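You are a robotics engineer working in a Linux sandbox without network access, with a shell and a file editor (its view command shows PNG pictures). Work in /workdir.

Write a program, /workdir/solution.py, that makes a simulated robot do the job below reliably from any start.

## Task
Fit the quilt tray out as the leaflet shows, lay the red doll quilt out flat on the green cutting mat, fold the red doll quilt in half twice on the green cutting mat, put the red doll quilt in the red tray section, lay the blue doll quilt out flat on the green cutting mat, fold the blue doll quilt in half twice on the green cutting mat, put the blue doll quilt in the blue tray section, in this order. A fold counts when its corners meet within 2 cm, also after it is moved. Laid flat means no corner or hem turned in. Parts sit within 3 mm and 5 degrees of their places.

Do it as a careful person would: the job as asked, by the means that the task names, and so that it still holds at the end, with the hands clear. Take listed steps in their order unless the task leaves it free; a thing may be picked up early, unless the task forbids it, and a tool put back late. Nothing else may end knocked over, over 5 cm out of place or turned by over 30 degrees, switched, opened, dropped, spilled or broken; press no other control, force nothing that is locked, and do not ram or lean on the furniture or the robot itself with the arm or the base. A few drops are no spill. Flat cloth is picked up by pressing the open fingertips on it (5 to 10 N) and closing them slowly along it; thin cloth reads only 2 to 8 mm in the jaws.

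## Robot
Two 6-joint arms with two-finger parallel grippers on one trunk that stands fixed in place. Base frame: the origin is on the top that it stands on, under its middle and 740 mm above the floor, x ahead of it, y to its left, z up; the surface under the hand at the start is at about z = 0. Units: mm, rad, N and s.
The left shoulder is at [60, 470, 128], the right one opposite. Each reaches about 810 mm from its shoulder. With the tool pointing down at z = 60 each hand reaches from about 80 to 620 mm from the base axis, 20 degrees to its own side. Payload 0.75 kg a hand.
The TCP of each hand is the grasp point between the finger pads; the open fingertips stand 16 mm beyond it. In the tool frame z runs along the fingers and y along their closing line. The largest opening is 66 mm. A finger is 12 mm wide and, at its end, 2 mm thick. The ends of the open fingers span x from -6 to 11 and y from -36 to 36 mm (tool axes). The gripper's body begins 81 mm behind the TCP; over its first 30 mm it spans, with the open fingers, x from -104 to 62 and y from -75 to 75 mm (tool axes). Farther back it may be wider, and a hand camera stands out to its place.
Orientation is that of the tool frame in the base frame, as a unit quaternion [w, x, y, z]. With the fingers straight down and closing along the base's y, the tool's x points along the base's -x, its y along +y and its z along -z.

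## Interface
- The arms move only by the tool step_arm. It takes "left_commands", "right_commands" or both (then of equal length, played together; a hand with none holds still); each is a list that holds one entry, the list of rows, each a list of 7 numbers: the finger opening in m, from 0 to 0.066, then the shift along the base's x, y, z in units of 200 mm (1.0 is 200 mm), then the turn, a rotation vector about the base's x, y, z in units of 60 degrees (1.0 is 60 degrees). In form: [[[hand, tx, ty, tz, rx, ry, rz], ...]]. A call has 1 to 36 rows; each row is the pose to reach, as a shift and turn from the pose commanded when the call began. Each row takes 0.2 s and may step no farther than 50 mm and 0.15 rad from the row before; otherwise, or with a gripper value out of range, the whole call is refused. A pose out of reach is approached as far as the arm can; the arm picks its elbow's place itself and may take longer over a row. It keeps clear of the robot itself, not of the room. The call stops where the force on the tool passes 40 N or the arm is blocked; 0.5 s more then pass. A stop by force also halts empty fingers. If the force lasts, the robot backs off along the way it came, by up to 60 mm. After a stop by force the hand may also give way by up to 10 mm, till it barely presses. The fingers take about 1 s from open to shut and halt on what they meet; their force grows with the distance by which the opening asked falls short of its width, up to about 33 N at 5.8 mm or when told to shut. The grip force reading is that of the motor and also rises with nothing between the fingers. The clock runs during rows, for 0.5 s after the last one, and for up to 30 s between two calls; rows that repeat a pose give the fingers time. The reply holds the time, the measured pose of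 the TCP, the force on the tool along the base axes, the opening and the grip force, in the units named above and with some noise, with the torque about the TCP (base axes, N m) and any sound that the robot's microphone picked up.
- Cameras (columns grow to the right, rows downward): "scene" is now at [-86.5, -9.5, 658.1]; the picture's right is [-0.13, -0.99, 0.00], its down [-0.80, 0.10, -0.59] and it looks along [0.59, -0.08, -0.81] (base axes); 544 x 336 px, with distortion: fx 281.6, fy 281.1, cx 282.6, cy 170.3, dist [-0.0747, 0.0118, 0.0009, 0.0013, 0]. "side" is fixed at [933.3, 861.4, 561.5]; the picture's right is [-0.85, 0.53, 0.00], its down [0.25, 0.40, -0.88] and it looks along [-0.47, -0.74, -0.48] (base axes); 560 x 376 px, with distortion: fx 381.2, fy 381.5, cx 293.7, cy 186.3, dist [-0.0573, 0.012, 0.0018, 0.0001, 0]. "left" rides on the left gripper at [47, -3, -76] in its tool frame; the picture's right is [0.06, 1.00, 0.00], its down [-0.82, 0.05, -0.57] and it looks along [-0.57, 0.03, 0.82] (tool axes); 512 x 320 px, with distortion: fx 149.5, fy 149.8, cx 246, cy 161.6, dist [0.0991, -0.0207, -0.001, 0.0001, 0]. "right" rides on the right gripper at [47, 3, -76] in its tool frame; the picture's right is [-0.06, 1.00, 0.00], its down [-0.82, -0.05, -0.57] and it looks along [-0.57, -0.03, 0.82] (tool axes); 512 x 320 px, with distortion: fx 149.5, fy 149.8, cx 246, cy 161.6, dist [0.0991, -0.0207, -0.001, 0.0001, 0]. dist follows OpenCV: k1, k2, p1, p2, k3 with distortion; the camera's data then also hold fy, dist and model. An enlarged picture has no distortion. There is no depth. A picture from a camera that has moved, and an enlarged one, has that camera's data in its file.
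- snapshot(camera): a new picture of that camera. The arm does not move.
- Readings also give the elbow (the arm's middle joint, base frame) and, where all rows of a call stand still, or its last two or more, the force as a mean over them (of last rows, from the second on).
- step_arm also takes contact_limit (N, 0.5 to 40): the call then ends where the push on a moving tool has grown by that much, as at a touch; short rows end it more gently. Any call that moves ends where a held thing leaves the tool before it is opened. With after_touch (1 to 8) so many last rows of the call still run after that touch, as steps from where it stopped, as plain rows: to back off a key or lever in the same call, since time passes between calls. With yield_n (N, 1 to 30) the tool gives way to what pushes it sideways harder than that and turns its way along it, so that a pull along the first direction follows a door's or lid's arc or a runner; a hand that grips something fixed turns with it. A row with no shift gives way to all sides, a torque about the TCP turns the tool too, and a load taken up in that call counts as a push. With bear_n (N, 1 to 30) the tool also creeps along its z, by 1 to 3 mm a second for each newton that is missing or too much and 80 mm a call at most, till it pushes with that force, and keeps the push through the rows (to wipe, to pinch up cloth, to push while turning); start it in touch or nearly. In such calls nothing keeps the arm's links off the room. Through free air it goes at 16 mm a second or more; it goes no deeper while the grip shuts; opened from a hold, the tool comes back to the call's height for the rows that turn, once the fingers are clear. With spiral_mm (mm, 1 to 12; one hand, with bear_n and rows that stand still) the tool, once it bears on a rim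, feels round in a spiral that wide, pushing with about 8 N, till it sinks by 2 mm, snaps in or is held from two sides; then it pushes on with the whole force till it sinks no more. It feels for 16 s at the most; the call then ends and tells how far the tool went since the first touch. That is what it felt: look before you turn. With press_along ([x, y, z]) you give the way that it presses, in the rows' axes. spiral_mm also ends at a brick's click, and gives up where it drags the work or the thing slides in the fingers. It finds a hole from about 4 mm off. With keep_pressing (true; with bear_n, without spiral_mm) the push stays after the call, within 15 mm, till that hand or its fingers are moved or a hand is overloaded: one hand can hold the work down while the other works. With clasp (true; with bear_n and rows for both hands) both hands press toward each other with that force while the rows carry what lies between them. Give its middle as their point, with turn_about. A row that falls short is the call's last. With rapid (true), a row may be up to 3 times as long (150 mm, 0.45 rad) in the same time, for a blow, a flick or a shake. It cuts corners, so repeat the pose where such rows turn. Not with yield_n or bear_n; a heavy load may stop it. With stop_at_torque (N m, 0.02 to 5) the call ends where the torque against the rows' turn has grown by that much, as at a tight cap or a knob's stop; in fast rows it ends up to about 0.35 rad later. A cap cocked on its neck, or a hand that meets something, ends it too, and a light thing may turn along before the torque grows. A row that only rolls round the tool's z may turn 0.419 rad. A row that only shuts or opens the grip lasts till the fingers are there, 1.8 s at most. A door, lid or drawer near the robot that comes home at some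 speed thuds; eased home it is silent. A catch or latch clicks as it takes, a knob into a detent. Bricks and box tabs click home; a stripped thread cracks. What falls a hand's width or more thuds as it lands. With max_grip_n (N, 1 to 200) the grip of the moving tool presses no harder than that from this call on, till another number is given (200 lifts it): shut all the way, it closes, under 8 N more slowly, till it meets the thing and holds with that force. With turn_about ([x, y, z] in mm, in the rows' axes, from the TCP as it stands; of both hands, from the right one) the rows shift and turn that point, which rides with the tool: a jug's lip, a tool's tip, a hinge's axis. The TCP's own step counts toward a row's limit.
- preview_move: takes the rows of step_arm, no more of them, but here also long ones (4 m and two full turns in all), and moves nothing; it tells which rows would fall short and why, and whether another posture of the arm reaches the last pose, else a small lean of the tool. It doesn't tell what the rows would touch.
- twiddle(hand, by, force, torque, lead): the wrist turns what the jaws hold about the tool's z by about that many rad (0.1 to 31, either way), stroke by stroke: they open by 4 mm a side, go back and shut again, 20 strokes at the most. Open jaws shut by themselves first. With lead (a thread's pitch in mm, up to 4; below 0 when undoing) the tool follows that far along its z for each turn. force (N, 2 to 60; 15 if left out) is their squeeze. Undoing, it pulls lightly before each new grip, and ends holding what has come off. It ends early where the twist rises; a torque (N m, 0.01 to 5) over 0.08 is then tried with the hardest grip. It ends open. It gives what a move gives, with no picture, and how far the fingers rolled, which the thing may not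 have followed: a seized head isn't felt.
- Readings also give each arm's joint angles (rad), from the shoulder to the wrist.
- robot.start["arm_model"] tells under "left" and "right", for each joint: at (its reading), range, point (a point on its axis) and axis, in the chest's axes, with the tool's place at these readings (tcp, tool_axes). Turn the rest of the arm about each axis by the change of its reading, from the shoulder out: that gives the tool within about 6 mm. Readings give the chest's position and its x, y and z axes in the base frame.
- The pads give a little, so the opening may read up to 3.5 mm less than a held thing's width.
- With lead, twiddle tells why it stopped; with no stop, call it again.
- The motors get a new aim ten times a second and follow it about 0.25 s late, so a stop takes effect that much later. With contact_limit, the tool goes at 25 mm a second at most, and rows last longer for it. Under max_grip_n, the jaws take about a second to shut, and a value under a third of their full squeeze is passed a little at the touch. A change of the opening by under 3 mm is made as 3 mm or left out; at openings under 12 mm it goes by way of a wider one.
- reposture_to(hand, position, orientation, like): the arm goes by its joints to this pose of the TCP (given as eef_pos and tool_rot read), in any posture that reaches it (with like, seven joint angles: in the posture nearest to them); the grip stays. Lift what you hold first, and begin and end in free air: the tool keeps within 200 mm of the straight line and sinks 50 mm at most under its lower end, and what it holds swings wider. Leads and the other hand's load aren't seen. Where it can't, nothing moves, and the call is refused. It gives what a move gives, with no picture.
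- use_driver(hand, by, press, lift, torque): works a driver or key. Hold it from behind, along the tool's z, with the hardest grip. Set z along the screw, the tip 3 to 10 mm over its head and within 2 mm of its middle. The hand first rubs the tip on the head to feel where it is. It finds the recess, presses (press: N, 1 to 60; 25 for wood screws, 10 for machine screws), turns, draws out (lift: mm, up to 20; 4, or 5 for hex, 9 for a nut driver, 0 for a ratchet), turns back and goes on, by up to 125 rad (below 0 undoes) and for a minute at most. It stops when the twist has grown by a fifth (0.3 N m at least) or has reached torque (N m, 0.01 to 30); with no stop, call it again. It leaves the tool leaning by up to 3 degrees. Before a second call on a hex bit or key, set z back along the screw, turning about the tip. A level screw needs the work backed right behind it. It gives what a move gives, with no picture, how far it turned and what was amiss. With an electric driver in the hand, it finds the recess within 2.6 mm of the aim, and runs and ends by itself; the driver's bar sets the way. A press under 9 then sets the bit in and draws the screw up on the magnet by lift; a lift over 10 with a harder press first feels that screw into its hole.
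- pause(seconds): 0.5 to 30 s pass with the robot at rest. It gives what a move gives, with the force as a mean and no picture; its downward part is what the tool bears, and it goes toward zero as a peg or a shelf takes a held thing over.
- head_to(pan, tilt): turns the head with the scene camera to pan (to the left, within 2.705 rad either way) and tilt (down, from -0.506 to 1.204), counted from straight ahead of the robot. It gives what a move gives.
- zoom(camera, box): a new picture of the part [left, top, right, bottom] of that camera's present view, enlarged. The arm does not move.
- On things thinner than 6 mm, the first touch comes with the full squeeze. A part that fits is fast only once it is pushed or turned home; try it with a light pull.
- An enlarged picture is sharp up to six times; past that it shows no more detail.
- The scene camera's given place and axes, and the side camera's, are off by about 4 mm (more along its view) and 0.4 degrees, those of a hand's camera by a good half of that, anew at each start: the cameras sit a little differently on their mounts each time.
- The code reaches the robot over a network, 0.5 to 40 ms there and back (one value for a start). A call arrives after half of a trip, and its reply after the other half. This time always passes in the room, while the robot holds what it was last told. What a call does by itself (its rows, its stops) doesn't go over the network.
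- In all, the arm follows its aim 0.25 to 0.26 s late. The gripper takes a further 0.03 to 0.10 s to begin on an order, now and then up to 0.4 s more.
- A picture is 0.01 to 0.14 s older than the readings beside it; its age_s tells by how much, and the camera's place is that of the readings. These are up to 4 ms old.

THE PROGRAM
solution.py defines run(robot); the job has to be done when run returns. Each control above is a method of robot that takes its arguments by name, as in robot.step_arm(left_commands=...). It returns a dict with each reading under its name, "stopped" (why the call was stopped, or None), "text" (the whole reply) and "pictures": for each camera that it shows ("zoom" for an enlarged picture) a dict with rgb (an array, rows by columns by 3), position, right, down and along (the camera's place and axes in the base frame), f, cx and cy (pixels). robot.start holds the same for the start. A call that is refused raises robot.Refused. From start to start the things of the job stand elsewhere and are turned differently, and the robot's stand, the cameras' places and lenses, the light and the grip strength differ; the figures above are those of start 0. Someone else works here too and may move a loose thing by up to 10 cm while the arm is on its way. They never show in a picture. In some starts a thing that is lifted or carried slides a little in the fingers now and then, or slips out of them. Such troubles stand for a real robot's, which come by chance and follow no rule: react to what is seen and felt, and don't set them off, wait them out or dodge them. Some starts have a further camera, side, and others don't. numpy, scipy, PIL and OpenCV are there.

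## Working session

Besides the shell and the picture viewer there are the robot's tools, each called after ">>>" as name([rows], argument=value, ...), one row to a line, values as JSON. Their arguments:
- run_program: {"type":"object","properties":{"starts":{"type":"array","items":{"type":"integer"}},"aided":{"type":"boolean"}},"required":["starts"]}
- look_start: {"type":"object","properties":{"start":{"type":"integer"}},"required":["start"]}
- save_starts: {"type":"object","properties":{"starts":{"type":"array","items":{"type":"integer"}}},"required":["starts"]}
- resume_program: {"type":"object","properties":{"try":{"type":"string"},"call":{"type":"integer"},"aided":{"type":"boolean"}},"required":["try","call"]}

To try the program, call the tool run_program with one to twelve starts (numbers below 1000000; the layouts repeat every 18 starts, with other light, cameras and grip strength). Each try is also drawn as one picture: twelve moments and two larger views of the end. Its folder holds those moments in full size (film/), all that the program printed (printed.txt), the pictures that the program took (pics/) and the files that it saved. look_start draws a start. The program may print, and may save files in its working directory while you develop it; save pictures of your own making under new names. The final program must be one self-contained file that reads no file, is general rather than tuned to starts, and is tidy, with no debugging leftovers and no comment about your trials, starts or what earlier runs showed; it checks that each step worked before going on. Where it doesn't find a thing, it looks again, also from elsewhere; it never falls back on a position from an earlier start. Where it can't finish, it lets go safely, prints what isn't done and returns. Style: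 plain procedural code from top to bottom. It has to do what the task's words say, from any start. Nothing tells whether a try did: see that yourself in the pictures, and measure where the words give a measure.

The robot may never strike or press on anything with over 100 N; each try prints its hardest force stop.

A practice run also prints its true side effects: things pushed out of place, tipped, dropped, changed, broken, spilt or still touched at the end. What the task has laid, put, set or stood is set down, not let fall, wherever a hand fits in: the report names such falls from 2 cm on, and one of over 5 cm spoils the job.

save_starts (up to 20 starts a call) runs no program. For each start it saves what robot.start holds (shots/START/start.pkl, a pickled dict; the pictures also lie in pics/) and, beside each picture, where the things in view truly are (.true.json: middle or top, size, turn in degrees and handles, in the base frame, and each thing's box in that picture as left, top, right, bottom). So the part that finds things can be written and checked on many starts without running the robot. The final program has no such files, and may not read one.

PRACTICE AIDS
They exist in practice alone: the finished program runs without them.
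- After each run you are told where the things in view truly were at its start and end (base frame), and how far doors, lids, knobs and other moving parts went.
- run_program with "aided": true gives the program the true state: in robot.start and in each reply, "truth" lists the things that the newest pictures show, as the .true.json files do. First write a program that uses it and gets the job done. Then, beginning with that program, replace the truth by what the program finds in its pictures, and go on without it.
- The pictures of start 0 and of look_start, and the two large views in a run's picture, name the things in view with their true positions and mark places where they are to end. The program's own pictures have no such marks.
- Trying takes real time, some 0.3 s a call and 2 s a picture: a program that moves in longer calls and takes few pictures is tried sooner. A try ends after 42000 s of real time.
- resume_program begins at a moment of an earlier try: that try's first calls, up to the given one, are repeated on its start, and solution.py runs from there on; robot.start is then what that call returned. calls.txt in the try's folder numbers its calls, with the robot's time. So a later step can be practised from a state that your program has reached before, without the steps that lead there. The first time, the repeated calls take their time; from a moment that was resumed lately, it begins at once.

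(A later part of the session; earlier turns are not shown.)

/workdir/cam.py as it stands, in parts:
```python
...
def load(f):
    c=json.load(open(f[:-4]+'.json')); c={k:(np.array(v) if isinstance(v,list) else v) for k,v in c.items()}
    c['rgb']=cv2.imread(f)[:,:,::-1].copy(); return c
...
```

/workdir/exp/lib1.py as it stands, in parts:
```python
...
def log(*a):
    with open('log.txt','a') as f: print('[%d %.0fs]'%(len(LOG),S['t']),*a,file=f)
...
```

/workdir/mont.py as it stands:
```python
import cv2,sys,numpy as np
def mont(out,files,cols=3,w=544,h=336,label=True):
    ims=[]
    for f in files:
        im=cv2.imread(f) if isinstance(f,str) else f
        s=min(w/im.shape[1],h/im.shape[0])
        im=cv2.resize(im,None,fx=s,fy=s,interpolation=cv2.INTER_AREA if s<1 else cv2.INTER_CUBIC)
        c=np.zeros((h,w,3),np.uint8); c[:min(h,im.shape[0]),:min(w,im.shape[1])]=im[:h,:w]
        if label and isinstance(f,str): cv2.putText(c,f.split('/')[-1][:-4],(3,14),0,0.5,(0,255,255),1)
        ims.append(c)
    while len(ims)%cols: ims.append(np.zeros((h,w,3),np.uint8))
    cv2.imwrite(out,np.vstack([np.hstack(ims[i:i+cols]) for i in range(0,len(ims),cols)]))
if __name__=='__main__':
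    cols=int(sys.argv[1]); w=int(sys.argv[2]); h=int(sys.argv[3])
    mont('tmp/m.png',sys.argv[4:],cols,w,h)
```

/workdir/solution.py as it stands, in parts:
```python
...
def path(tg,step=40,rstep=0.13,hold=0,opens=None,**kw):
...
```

```bash
cd /workdir && cat exp/e3.py | tail -30; python3 - <<'E'
import pickle
L=pickle.load(open('runs/005_start0/log.pkl','rb'))
t0=0
for i,e in enumerate(L):
    if 'bear_n' in e['kw'] or 'contact_limit' in e['kw']:
        print(i,{k:(v if 'commands' not in k else len(v[0])) for k,v in e['kw'].items()},'dt',e['r']['t']-t0); print(e['r']['text'][:500]); print()
    t0=e['r'].get('t',t0)
E
cat shots/0/pics/*side*.true.json | head -c 2500
```

```text
def run(robot):
    init(robot)
    rng=np.random.default_rng(5)
    snap('scene'); mat=np.array(truth('green cutting mat')[0]['top'])
    park={'left':([250,420,220],orient(-20)),'right':([250,-470,220],orient(0))}
    move(park)
    c=snap('scene'); 
    tr=np.array(truth('oak quilt tray')[0]['centre']); dv=np.array(truth('tray divider')[0]['centre'])
    for m,r in ((mat,230),(tr,230),(dv+[90,0,0],200)):
        u=proj(c,m); s=r*c['f']/((m-c['position'])@c['along'])
        zoom('scene',[u[0]-s,u[1]-s*.8,u[0]+s,u[1]+s*.8])
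    for h,sg in (('left',1),('right',-1)):
        for k in range(14):
            p=mat+[rng.uniform(-150,100),sg*rng.uniform(-20,140),rng.uniform(110,200)]
            if k>9: p[2]=60; p[1]=mat[1]+sg*rng.uniform(0,60)
            yaw=az(h,p)+rng.uniform(-70,70)
            p,R=reach(h,p,yaw,mint=int(rng.choice([0,0,20])))
            if k==0: move({h:(p*[1,1,0]+[0,0,220],R)})
            move({h:(p,R)})
            snap(h)
        rel({h:(0,0,150)})
        move({h:park[h]})
    h='right'
    for p,yaw in ((tr+[-40,0,120],0),(tr+[0,60,80],0),(tr+[0,-60,80],0),(tr+[0,0,100],90),(tr+[0,0,100],-90),(dv+[0,0,100],0),(dv+[130,0,70],0),(dv+[190,0,70],0)):
        move({h:reach(h,p,yaw)})
        zoom(h,[60,0,440,235])
        zoom(h,[170,60,330,160])
        snap(h)
    save()
{"time_s": 0.0, "things": [{"name": "oak quilt tray", "centre": [379.0, -368.0, 25.0], "size": [212.0, 406.0, 50.0], "yaw": -87.0, "tilt": 0, "foot_top_z": [0.0, 50.0], "box": [180, 119, 303, 172]}, {"name": "tray divider", "centre": [290.0, -195.0, 36.0], "size": [194.0, 12.0, 56.0], "yaw": 0.0, "tilt": 0, "foot_top_z": [8.0, 64.0], "box": [262, 137, 311, 164]}, {"name": "cedar block", "centre": [420.0, -195.0, 24.0], "size": [32.0, 40.0, 32.0], "yaw": 0.0, "tilt": 0, "foot_top_z": [8.0, 40.0], "box": [247, 155, 261, 169]}, {"name": "lavender block", "centre": [480.0, -195.0, 24.0], "size": [32.0, 40.0, 32.0], "yaw": 0.0, "tilt": 0, "foot_top_z": [8.0, 40.0], "box": [230, 158, 245, 173]}, {"name": "cedar block", "centre": [540.0, -195.0, 24.0], "size": [32.0, 40.0, 32.0], "yaw": 0.0, "tilt": 0, "foot_top_z": [8.0, 40.0], "box": [214, 163, 229, 178]}, {"name": "red doll quilt", "centre": [298.0, 268.0, 20.0], "corners": [[377.0, 326.0, 10.0], [225.0, 301.0, 20.0], [192.0, 182.0, 3.0], [418.0, 199.0, 22.0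]], "top_z": 68.0, "own_corners": [[296.0, 264.0, 3.0], [377.0, 326.0, 10.0], [418.0, 199.0, 22.0], [221.0, 178.0, 3.0]], "lies_open": 0.35, "box": [325, 191, 408, 241]}, {"name": "green cutting mat", "top": [380.0, 0.0, 0.0], "size": [380.0, 380.0], "yaw": -90.0}, {"name": "red tray section", "top": [275.0, -373.0, 6.0], "size": [192.0, 178.0], "yaw": -87.0}, {"name": "blue doll quilt", "centre": [548.0, 261.0, 22.0], "corners": [[598.0, 334.0, 14.0], [487.0, 317.0, 10.0], [457.0, 226.0, 27.0], [641.0, 210.0, 3.0]], "top_z": 74.0, "own_corners": [[460.0, 265.0, 3.0], [576.0, 327.0, 3.0], [668.0, 245.0, 9.0], [546.0, 264.0, 74.0]], "lies_open": 0.28, "box": [245, 222, 332, 275]}, {"name": "blue tray section", "top": [483.0, -362.0, 6.0], "size": [192.0, 178.0], "yaw": -87.0}, {"name": "fittings holder", "centre": [375.0, -195.0, 10.0], "size": [56.0, 370.0, 20.0], "yaw": -90.0, "tilt": 0, "foot_top_z": [0.0, 20.0], "box": [213, 151, 315, 182]}]}
```

View /workdir/start0/pics/000_side.png

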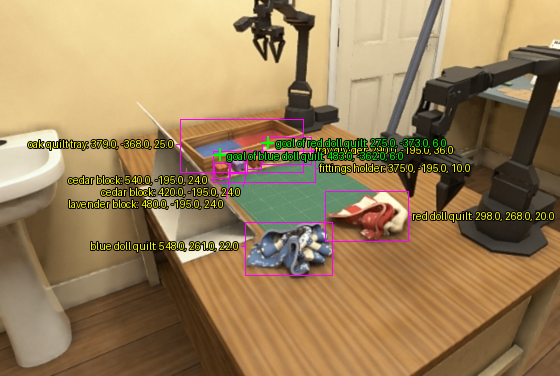

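```bash
mkdir -p /workdir/src && cd /workdir && cat > src/00_head.py <<'E'
"""Fits out the quilt tray, then flattens, folds and stows the two doll quilts.

Lengths are in mm and angles in rad. A hand's pose is the six numbers
(x, y, z of the fingertips, yaw, lean toward x, lean toward y). At yaw 0 the
fingers close along y and the hand's camera looks ahead, along x.
"""
import cv2
import numpy as np
from scipy import ndimage
from scipy.spatial.transform import Rotation

HANDS = ("left", "right")
SIDE = {"left": 1.0, "right": -1.0}
SHOULDER = {hand: np.array([60.0, 470.0 * SIDE[hand], 128.0]) for hand in HANDS}
PARK = {hand: np.array([250.0, 490.0 * SIDE[hand], 200.0, 0, 0, 0]) for hand in HANDS}
UPPER_ARM, FOREARM, WRIST_TO_TIP, TCP_TO_TIP = 306.0, 300.0, 216.0, 16.0
WRIST_REACH = 572.0
JOINT_PLAY = np.array([3.0, 10.0, 10.0, 3.0, 4.0, 3.0]) / 1000
FINGERS_DOWN = np.diag([-1.0, 1.0, -1.0])
UP = np.array([0.0, 0.0, 1.0])
WIDE_OPEN = 66.0

MAT_HALF, MAT_GRID = 190.0, 60.0

state = {}


class Unfinished(Exception):
    """A step could not be completed."""


# ---------------------------------------------------------------- geometry

def unit(vector):
    return vector / max(np.linalg.norm(vector), 1e-9)


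def heading(angle):
    return np.array([np.cos(angle), np.sin(angle)])


def bearing(vector):
    return np.arctan2(vector[1], vector[0])


def wrap(angle, period=2 * np.pi):
    return (angle + period / 2) % period - period / 2


def spin(rotation_vector):
    return Rotation.from_rotvec(rotation_vector).as_matrix()


def spin_between(before, after):
    return Rotation.from_matrix(after @ before.T).as_rotvec()


def turned(points, angle):
    """Plane points turned about the origin."""
    return np.asarray(points) @ spin(angle * UP)[:2, :2].T


def at_height(points, z):
    points = np.asarray(points, float)[..., :2]
    return np.concatenate([points, np.broadcast_to(z, points.shape[:-1])[..., None]], -1)


def raised(pose, by):
    return pose + np.array([0, 0, by, 0, 0, 0])

E
cat > src/10_arm.py <<'E'

# ---------------------------------------------------------------- arms

def call(name, **arguments):
    reply = getattr(state["robot"], name)(**arguments)
    state["readings"].update(reply)
    return reply


def tool_axes(pose):
    return spin([pose[5], -pose[4], 0]) @ spin(pose[3] * UP) @ FINGERS_DOWN


def outward(hand, point):
    """The bearing of a point as seen from the hand's shoulder."""
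    return bearing(point[:2] - SHOULDER[hand][:2])


def pose_of(hand, tip, axes):
    lean = unit(axes[:2, 2]) * np.arccos(np.clip(-axes[2, 2], -1, 1))
    upright = spin([-lean[1], lean[0], 0]) @ axes @ FINGERS_DOWN
    middle = outward(hand, tip)
    return np.r_[tip, middle + wrap(bearing(upright[:, 0]) - middle), lean]


def wrist_distance(hand, pose):
    return np.linalg.norm(pose[:3] - WRIST_TO_TIP * tool_axes(pose)[:, 2] - SHOULDER[hand])


def reaching(hand, point, yaw, least_lean=0.0, level=False):
    """The pose at a point that leans outward no more than the reach needs.

    With level, it leans only so that both fingertips stay equally high.
    """
    away = heading(outward(hand, point))
    if level:
        away = heading(yaw) * np.sign(heading(yaw) @ away)
    for lean in np.arange(least_lean, 1.45, 0.02):
        pose = np.r_[point, yaw, away * lean]
        if wrist_distance(hand, pose) < WRIST_REACH:
            break
    return pose


def jacobian(hand, tip, axes):
    """How the fingertips shift and turn with each of the six joints."""
    shoulder = SHOULDER[hand]
    wrist = tip - WRIST_TO_TIP * axes[:, 2]
    line = unit(wrist - shoulder)
    length = np.clip(np.linalg.norm(wrist - shoulder), 100, 600)
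    across = unit(np.cross(UP, line))
    part = (length ** 2 + UPPER_ARM ** 2 - FOREARM ** 2) / (2 * length)
    elbow = shoulder + line * part + np.cross(line, across) * np.sqrt(UPPER_ARM ** 2 - part ** 2)
    fore = unit(wrist - elbow)
    joints = np.array([UP, across, across, fore, unit(np.cross(fore, axes[:, 2])), axes[:, 2]])
    pivots = np.array([shoulder, shoulder, elbow, wrist, wrist, tip])
    return np.vstack([np.cross(joints, tip - pivots).T, joints.T])


def error_terms(hand, tip, axes):
    """The pose error per unit of each joint, tool and base offset."""
    none, eye = np.zeros((3, 3)), np.eye(3)
    lever = np.cross(eye, tip - SHOULDER[hand]).T
    return np.hstack([0.03 * jacobian(hand, tip, axes),
                      np.block([[3 * axes, none], [none, 0.005 * axes]]),
                      np.block([[6 * eye, 0.012 * lever], [none, 0.012 * eye]])])


def pose_error(hand, tip, axes):
    return error_terms(hand, tip, axes) @ state["offsets"][hand]


def read_tool(hand):
    """The fingertips' place and the tool's axes as the motors read them."""
    w, x, y, z = state["readings"][hand + "_tool_rot"]
    axes = Rotation.from_quat([x, y, z, w]).as_matrix()
    return np.array(state["readings"][hand + "_eef_pos"]) + TCP_TO_TIP * axes[:, 2], axes


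def true_tool(hand):
    tip, axes = read_tool(hand)
    error = pose_error(hand, tip, axes)
    return tip + error[:3], spin(error[3:]) @ axes


def where(hand):
    return pose_of(hand, *true_tool(hand))


def as_read(hand, pose):
    """What the motors will read when the hand truly is at a pose."""
    tip, axes = pose[:3], tool_axes(pose)
    for _ in range(2):
        error = pose_error(hand, tip, axes)
        tip, axes = pose[:3] - error[:3], spin(-error[3:]) @ tool_axes(pose)
    return tip, axes


def gap(hand):
    return state["readings"][hand + "_finger_gap"]


def rows_along(hand, poses):
    """The step_arm rows through poses, the first of which is the present one.

    A joint that changes direction is sent farther by its play.
    """
    weight = np.array([1, 1, 1, 200, 200, 200.0])
    slack, sent, before = state["slack"][hand], [], None
    for pose in poses:
        tip, axes = as_read(hand, pose)
        joints = jacobian(hand, tip, axes)
        if before:
            shift = np.r_[tip - before[0], spin_between(before[1], axes)]
            turns = np.linalg.lstsq(joints * weight[:, None], shift * weight, rcond=1e-2)[0]
            slack = np.clip(slack + np.clip(turns / 4e-4, -1, 1), -1, 1)
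        before = tip, axes
        extra = joints @ (JOINT_PLAY * slack)
        axes = spin(extra[3:]) @ axes
        sent.append((tip + extra[:3] - TCP_TO_TIP * axes[:, 2], axes))
    state["slack"][hand] = slack
    return [np.r_[state["opening"][hand] / 1000, (tcp - sent[0][0]) / 200,
                  spin_between(sent[0][1], axes) / (np.pi / 3)].tolist() for tcp, axes in sent[1:]]


def move(ways, step=34.0, rest=0, **options):
    """Moves hands together, each through its pose or poses; tells why it was stopped, if it was."""
    ways = {hand: np.vstack([where(hand), way]) for hand, way in ways.items()}
    legs = np.array([np.diff(way, axis=0) for way in ways.values()])
    length = np.linalg.norm(legs[..., :3], axis=2) / step
    turn = (abs(legs[..., 3]) + np.linalg.norm(legs[..., 4:], axis=2)) / 0.11
    marks = np.r_[0, np.cumsum(np.maximum(length, turn).max(0) + 1e-6)]
    times = np.linspace(0, marks[-1], max(2, int(np.ceil(marks[-1]))) + 1)
    times = np.r_[times, [marks[-1]] * rest]
    poses = {hand: np.array([np.interp(times, marks, column) for column in way.T]).T
             for hand, way in ways.items()}
    for first in range(0, len(times) - 1, 36):
        commands = {hand + "_commands": [rows_along(hand, poses[hand][first:first + 37])] for hand in ways}
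        stopped = call("step_arm", **commands, **options)["stopped"]
        if stopped:
            return stopped
    return None


def settle(goals, within=1.5, tries=4):
    """Nudges hands in free air till their fingertips are at the goals."""
    for _ in range(tries):
        off = {hand: goal for hand, goal in goals.items()
               if np.linalg.norm((where(hand) - goal) * [1, 1, 0.6, 60, 60, 60]) > within}
        if not off or move(off):
            return


def hold_still(hands, rows=1, **options):
    commands = {hand + "_commands": [[[state["opening"][hand] / 1000] + [0.0] * 6] * rows] for hand in hands}
    return call("step_arm", **commands, **options)["stopped"]


def grip(hands, opening, **options):
    for hand in hands:
        state["opening"][hand] = opening
    return hold_still(hands, **options)


def park(hands=HANDS):
    """Takes hands up and out to the sides, clear of the work and of the scene camera's view."""
    ways = {}
    for hand in hands:
        now = where(hand)
        if np.linalg.norm(now[:3] - PARK[hand][:3]) > 40:
            ways[hand] = [reaching(hand, at_height(now, max(now[2], 130)), now[3], np.hypot(*now[4:])), PARK[hand]]
    if ways:
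        move(ways)

E
cat > src/20_camera.py <<'E'

# ---------------------------------------------------------------- cameras

def project(camera, points):
    """The pixels at which points are seen."""
    offset = np.asarray(points, float) - camera["position"]
    depth = np.maximum(offset @ camera["along"], 1.0)
    x, y = offset @ camera["right"] / depth, offset @ camera["down"] / depth
    if "dist" in camera:
        k1, k2, p1, p2 = camera["dist"][:4]
        r = x * x + y * y
        scale = 1 + k1 * np.minimum(r, 3.5) + k2 * np.minimum(r, 3.5) ** 2
        x, y = (x * scale + 2 * p1 * x * y + p2 * (r + 2 * x * x),
                y * scale + 2 * p2 * x * y + p1 * (r + 2 * y * y))
    return np.stack([camera["f"] * x + camera["cx"], camera.get("fy", camera["f"]) * y + camera["cy"]], -1)


def rays(camera, pixels):
    lens = np.array([[camera["f"], 0, camera["cx"]], [0, camera.get("fy", camera["f"]), camera["cy"]], [0, 0, 1]])
    plain = cv2.undistortPointsIter(np.asarray(pixels, float).reshape(-1, 1, 2), lens,
                                    np.array(camera.get("dist", np.zeros(5))), None, None, (3, 30, 1e-6))[:, 0]
    return plain[:, :1] * camera["right"] + plain[:, 1:] * camera["down"] + camera["along"]


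def on_plane(origin, directions, z=0.0):
    """Where rays from a point meet a level plane."""
    return (origin + directions * (z - origin[2]) / np.minimum(directions[:, 2:], -1e-3))[:, :2]


def shifted(camera, twist, pivot):
    """A camera shifted and turned about a pivot."""
    rotation = spin(twist[3:])
    axes = {key: rotation @ camera[key] for key in ("right", "down", "along")}
    return {**camera, **axes, "position": pivot + twist[:3] + rotation @ (camera["position"] - pivot)}


def corrected(name, camera):
    """A camera's data with what is known of its error taken out."""
    if name == "scene":
        return shifted(camera, state["scene error"], camera["position"])
    tip, axes = read_tool(name)
    return shifted(camera, pose_error(name, tip, axes), tip)


def present_view(name):
    """The corrected data of a camera as it stands now."""
    camera, tip, axes = state["mounts"][name]
    if name != "scene":
        tip_now, axes_now = read_tool(name)
        camera = shifted(camera, np.r_[tip_now - tip, spin_between(axes, axes_now)], tip)
    return corrected(name, camera)


def snapshot(name):
    camera = call("snapshot", camera=name)["pictures"][name]
    state["mounts"][name] = (camera, *(read_tool(name) if name in HANDS else (None, None)))
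    return corrected(name, camera)


def zoom(name, points):
    """An enlarged picture that takes in the points."""
    view = present_view(name)
    size = np.array(view["rgb"].shape[1::-1])
    pixels = project(view, points)
    low = np.clip(pixels.min(0), 0, size - 40)
    high = np.clip(pixels.max(0), low + 40, size)
    reply = call("zoom", camera=name, box=[int(value) for value in (*low, *high)])
    return corrected(name, reply["pictures"]["zoom"])


def from_above(camera, low, high, z=0.0, scale=1.0):
    """A level patch of the room as a map: rows run along x, columns along y."""
    grid = np.stack(np.meshgrid(np.arange(low[0], high[0], scale), np.arange(low[1], high[1], scale),
                                indexing="ij"), -1)
    pixels = project(camera, at_height(grid, z)).astype(np.float32)
    return cv2.remap(np.ascontiguousarray(camera["rgb"]), pixels[..., 0], pixels[..., 1], cv2.INTER_LINEAR)


def hue_mask(rgb, hues, least_saturation, least_value=50, blur=1.0):
    """The pixels whose hue (in degrees) lies in a range."""
    hsv = cv2.cvtColor(cv2.GaussianBlur(np.ascontiguousarray(rgb), (0, 0), blur), cv2.COLOR_RGB2HSV_FULL)
    inside = (hsv[..., 0] * (360 / 256) - hues[0]) % 360 <= hues[1] - hues[0]
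    return inside & (hsv[..., 1] >= least_saturation) & (hsv[..., 2] >= least_value)


def largest(mask):
    labels, count = ndimage.label(mask)
    if not count:
        return mask
    return labels == 1 + np.argmax(np.bincount(labels.ravel())[1:])


# ---------------------------------------------------------------- calibration on the mat's grid

def green(rgb):
    return hue_mask(rgb, (78, 182), 26, blur=1.5)


def grid_marks(camera):
    """Pixels on the mat's bright lines, and the lines' normals there."""
    inside = ndimage.binary_erosion(largest(ndimage.binary_closing(green(camera["rgb"]), iterations=2)), iterations=4)
    light = np.log(camera["rgb"][..., :2].mean(2) + 10.0)
    du, dv, duu, dvv, duv = (ndimage.gaussian_filter(light, 1.3, order=order)
                             for order in ((0, 1), (1, 0), (0, 2), (2, 0), (1, 1)))
    bend = (duu + dvv) / 2 - np.hypot((duu - dvv) / 2, duv)
    angle = 0.5 * np.arctan2(-2 * duv, dvv - duu)
    normal = np.stack([np.cos(angle), np.sin(angle)], -1)
    to_crest = -(du * normal[..., 0] + dv * normal[..., 1]) / np.minimum(bend, -1e-9)
    crest = inside & (abs(to_crest) < 0.55) & (bend < 0)
    if crest.sum() < 500:
        return np.zeros((0, 2)), np.zeros((0, 2))
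    crest &= bend < np.percentile(bend[crest], 18)
    return np.argwhere(crest)[:, ::-1] + to_crest[crest, None] * normal[crest], normal[crest]


def on_mat(points):
    """Plane points in the mat's own axes."""
    return turned(points - state["mat"][:2], -state["mat"][2])


def fit_grid(camera, pivot):
    """The camera's error by the mat's grid, and its covariance; None where the grid doesn't fit."""
    pixels, normals = grid_marks(camera)
    if len(pixels) < 150:
        return None
    directions = rays(camera, pixels)

    def landing(directions, twist):
        origin = pivot + twist[:3] + spin(twist[3:]) @ (camera["position"] - pivot)
        return on_mat(on_plane(origin, directions @ spin(twist[3:]).T))

    still, index = np.zeros(6), np.arange(len(pixels))
    spots = landing(directions, still)
    tangent = landing(rays(camera, pixels + normals[:, ::-1] * [-1, 1]), still) - spots
    axis = (abs(tangent[:, 0]) > abs(tangent[:, 1])).astype(int)
    per_pixel = abs(landing(rays(camera, pixels + normals), still) - spots)[index, axis].clip(0.3)
    prior = np.diag(np.array([8, 8, 8, 0.06, 0.06, 0.06]) ** -2.0)
    best = (0.25, None)
    for tilt in ((0, 0), (0.05, 0), (-0.05, 0), (0, 0.05), (0, -0.05)):
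        twist = np.r_[0, 0, 0, tilt, 0]
        for width in (12, 8, 8, 5, 5, 3, 3, 2, 1, 1, 0.6, 0.6):
            across = landing(directions, twist)[index, axis]
            miss = (across - np.clip(np.round(across / MAT_GRID), -3, 3) * MAT_GRID) / per_pixel
            slope = np.stack([(landing(directions, twist + nudge)[index, axis] - across) / per_pixel / 1e-4
                              for nudge in np.eye(6) * 1e-4], 1)
            weight = 0.1 / (width * (1 + (miss / width) ** 2)) ** 2
            covariance = np.linalg.inv(slope.T @ (slope * weight[:, None]) + prior)
            twist = twist - covariance @ (slope.T @ (weight * miss) + prior @ twist)
        share = np.mean(abs(miss) < 0.8)
        if share > best[0] + 0.02:
            best = (share, (twist, covariance))
    return best[1]


def square_around(middle, half, z=0.0):
    return at_height(middle[:2] + half * np.array([[-1, -1], [-1, 1], [1, 1], [1, -1]]), z)


def find_mat():
    """Finds the mat with the scene camera and corrects that camera by the grid."""
    state["scene error"] = np.zeros(6)
    camera = snapshot("scene")
    seen = largest(ndimage.binary_opening(green(camera["rgb"]), iterations=2))
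    if seen.sum() < 2000:
        return False
    points = on_plane(camera["position"], rays(camera, np.argwhere(seen)[:, ::-1]))
    middle, size, angle = cv2.minAreaRect(points.astype(np.float32))
    if not 1.5 * MAT_HALF < min(size) <= max(size) < 2.3 * MAT_HALF:
        return False
    state["mat"] = np.r_[middle, wrap(np.radians(angle), np.pi / 2)]
    camera = zoom("scene", square_around(state["mat"], MAT_HALF + 20))
    pixels, _ = grid_marks(camera)
    if len(pixels) < 150:
        return False
    marks = on_plane(camera["position"], rays(camera, pixels)) - middle
    yaws = state["mat"][2] + np.linspace(-0.08, 0.08, 41)
    phases = np.array([np.exp(2j * np.pi * turned(marks, -yaw) / MAT_GRID).mean(0) for yaw in yaws])
    best = np.argmax(abs(phases).sum(1))
    state["mat"] = np.r_[middle + turned(np.angle(phases[best]) * MAT_GRID / (2 * np.pi), yaws[best]), yaws[best]]
    fit = fit_grid(camera, camera["position"])
    if fit:
        state["scene error"] = fit[0]
    return fit is not None


def learn_offsets(hand):
    """Improves the hand's error model by one picture of the grid; tells whether that worked."""
    tip, axes = read_tool(hand)
    fit = fit_grid(snapshot(hand), true_tool(hand)[0])
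    if fit is None:
        return False
    terms, doubt = error_terms(hand, tip, axes), state["doubt"][hand]
    spread = terms @ doubt @ terms.T + fit[1] + np.diag(np.array([0.4] * 3 + [0.002] * 3) ** 2)
    if fit[0] @ np.linalg.solve(spread, fit[0]) > 80:
        return False
    gain = doubt @ terms.T @ np.linalg.inv(spread)
    state["offsets"][hand] = state["offsets"][hand] + gain @ fit[0]
    state["doubt"][hand] = doubt - gain @ terms @ doubt
    return True


def calibrate():
    """Ties the scene camera and both hands to the mat."""
    park()
    pan, tilt = state["readings"]["head pan, tilt"]
    for turn in ((0, 0), (0.3, 0), (-0.3, 0), (0, -0.2), (0, 0.2)):
        if any(turn):
            call("head_to", pan=pan + turn[0], tilt=min(tilt + turn[1], 1.2))
        if find_mat():
            break
    else:
        raise Unfinished("the cutting mat was not found")
    stations = ((-60, 120, 150, -0.5, 0), (-150, 130, 120, 0.4, 0), (-120, 40, 110, -0.3, 0.35),
                (20, 110, 110, -1.5, 0), (40, 90, 120, -0.8, 0.3), (-130, 100, 150, -1.3, 0))
    for hand in HANDS:
        good = 0
        for x, y, z, yaw, lean in stations:
            point = at_height(state["mat"][:2] + [x, y * SIDE[hand]], z)
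            move({hand: reaching(hand, point, yaw * SIDE[hand], lean)}, rest=1)
            good += learn_offsets(hand)
        park([hand])
        if good < 2:
            raise Unfinished(f"the {hand} hand's camera could not see the mat's grid")


def begin(robot):
    start = robot.start
    state.clear()
    state.update(robot=robot, readings=dict(start),
                 opening={hand: WIDE_OPEN for hand in HANDS}, slack={hand: np.zeros(6) for hand in HANDS},
                 offsets={hand: np.zeros(18) for hand in HANDS}, doubt={hand: np.eye(18) for hand in HANDS})
    state["mounts"] = {hand: (start["pictures"][hand], *read_tool(hand)) for hand in HANDS}

E
cat > exp/dev.py <<'E'

# ---- dev hooks
import time, pickle
np.set_printoptions(precision=1,suppress=True,linewidth=200)
LOG=[]; CAMS=[]
def log(*a):
    with open('log.txt','a') as f: print('[%d %.0fs]'%(len(LOG),state['readings']['t']),*a,file=f)
def fmt(p): return '(%.1f %.1f %.1f | %.1f %.1f %.1f)'%(*p[:3],*np.degrees(p[3:]))
_call=call
def call(name,**kw):
    t=time.time(); r=_call(name,**kw)
    LOG.append(dict(name=name,kw=kw,wall=time.time()-t,r={k:v for k,v in r.items() if k!='pictures'}))
    return r
_move=move
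def move(ways,**kw):
    r=_move(ways,**kw)
    for h,w in ways.items():
        g=np.atleast_2d(w)[-1]; log('  move',h,fmt(g),'err',fmt(where(h)-g),'F',state['readings'][h+'_wrist_force'],'gap',gap(h),(r or '')[:90])
    return r
_hold=hold_still
def hold_still(hands,rows=1,**kw):
    r=_hold(hands,rows,**kw)
    for h in hands: log('  hold',h,kw,fmt(where(h)),'F',state['readings'][h+'_wrist_force'],'gap',gap(h),state['readings'][h+'_gripper_force'],(r or '')[:90])
    return r
def _keep(name,c):
    CAMS.append(dict(n=len(LOG),name=name,cam={k:v for k,v in c.items() if k!='rgb'},tools={h:true_tool(h) for h in HANDS},gap={h:gap(h) for h in HANDS},mat=state.get('mat'),truth=state['readings'].get('truth'),tag=state.get('tag')))
    log('  pic',len(CAMS)-1,name)
    return c
_snap,_zoom=snapshot,zoom
def snapshot(name): return _keep(name,_snap(name))
def zoom(name,points): return _keep(name,_zoom(name,points))
_corr=corrected
def corrected(name,camera): return camera if name=='side' else _corr(name,camera)
def side(points):
    if 'side' in state['robot'].start['pictures']:
        state['mounts']['side']=(state['robot'].start['pictures']['side'],None,None)
        v=state['mounts']['side'][0]; px=project(v,points); lo=np.clip(px.min(0),0,[500,330]); hi=np.clip(px.max(0),lo+40,[560,376])
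        return _keep('side',call('zoom',camera='side',box=[int(x) for x in (*lo,*hi)])['pictures']['zoom'])
def truth(name): return [t for t in state['readings'].get('truth',[]) if t['name']==name]
def dump():
    pickle.dump(dict(log=LOG,cams=CAMS,state={k:v for k,v in state.items() if k not in('robot','readings','mounts')}),open('log.pkl','wb'))
def variant(n): return int(round(state['robot'].start['pictures']['scene']['f']*10))%n
def guarded(fn):
    def run(robot):
        import traceback
        w=time.time(); begin(robot)
        try: fn()
        except Exception: log(traceback.format_exc()); print(traceback.format_exc()[-300:])
        dump(); print('wall %.0f sim %.0f'%(time.time()-w,state['readings']['t']))
    return run
E
cat > lib.py <<'E'
# offline access to the sources
import glob,pickle,json,os,sys
for _f in sorted(glob.glob('/workdir/src/[0-8]*.py')): exec(compile(open(_f).read(),_f,'exec'))
np.set_printoptions(precision=2,suppress=True,linewidth=200)
from mont import mont
def loadpic(f):
    c=json.load(open(f[:-4]+'.json')); c={k:(np.array(v) if isinstance(v,list) else v) for k,v in c.items()}
    c['rgb']=cv2.imread(f)[:,:,::-1].copy(); return c
def loadrun(run):
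    D=pickle.load(open(run+'/log.pkl','rb'))
    F=[f for f in sorted(glob.glob(run+'/pics/*.png'),key=lambda f:int(os.path.basename(f).split('_')[0])) if '/000_' not in f]
    F=F[len(F)-len(D['cams']):]
    for f,c in zip(F,D['cams']): c['file']=f
    return D
def camof(c): return {**c['cam'],'rgb':cv2.imread(c['file'])[:,:,::-1].copy()}
E
cat > exp/e5.py <<'E'
def main():
    calibrate()
    log('mat',state['mat'],state['scene error']*[1,1,1,57,57,57])
    rng=np.random.default_rng(1)
    zoom('scene',square_around(state['mat'],260))
    for h in HANDS:
        for k in range(4):
            p=at_height(state['mat'][:2]+[rng.uniform(-150,100),SIDE[h]*rng.uniform(0,100)],rng.uniform(85,130))
            g=reaching(h,p,outward(h,p)+rng.uniform(-1,1))
            if k==0: move({h:raised(g,60)})
            move({h:g}); settle({h:g},0.7,5)
            fit=fit_grid(snapshot(h),true_tool(h)[0])
            log('CHECK',h,None if fit is None else fmt(fit[0]),'settled',fmt(where(h)-g))
        p=at_height(state['mat'][:2]+[0,SIDE[h]*60],40); g=reaching(h,p,outward(h,p))
        move({h:g}); state['opening'][h]=40; move({h:raised(g,-30)})
        hold_still([h],6,bear_n=7); log('TOUCH',h,fmt(where(h)),state['readings']['text'][:300])
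        hold_still([h],6,bear_n=7); log('TOUCH2',h,fmt(where(h)))
        state['opening'][h]=66
        park([h])
    g={h:reaching(h,at_height(state['mat'][:2]+[-150,SIDE[h]*130],40),-SIDE[h]*0.8) for h in HANDS}
    move({h:[raised(g[h],100),g[h],raised(g[h],-30)] for h in HANDS if h=='left' or 1})
    hold_still(HANDS,6,bear_n=7); log('BOTH',state['readings']['text'][:300])
    park()
    log('cmp',[ (t['name'],t.get('centre',t.get('top'))) for t in truth('green cutting mat')])
run=guarded(main)
E
sed -i 's/\[-150,SIDE\[h\]\*130\]/[-50,100 if h=="left" else -90]/; s/-SIDE\[h\]\*0.8) for h/-SIDE[h]*0.2) for h/' exp/e5.py
cat > build.sh <<'E'
#!/bin/bash
# build.sh expN  -> dev build ; build.sh -> final build
cd /workdir
if [ -z "$1" ]; then cat src/*.py > solution.py; else cat src/*.py exp/dev.py exp/$1.py > solution.py; fi
python3 -c "import ast;ast.parse(open('solution.py').read())" && wc -l solution.py
E
chmod +x build.sh; ./build.sh e5
```

```text
552 solution.py
```

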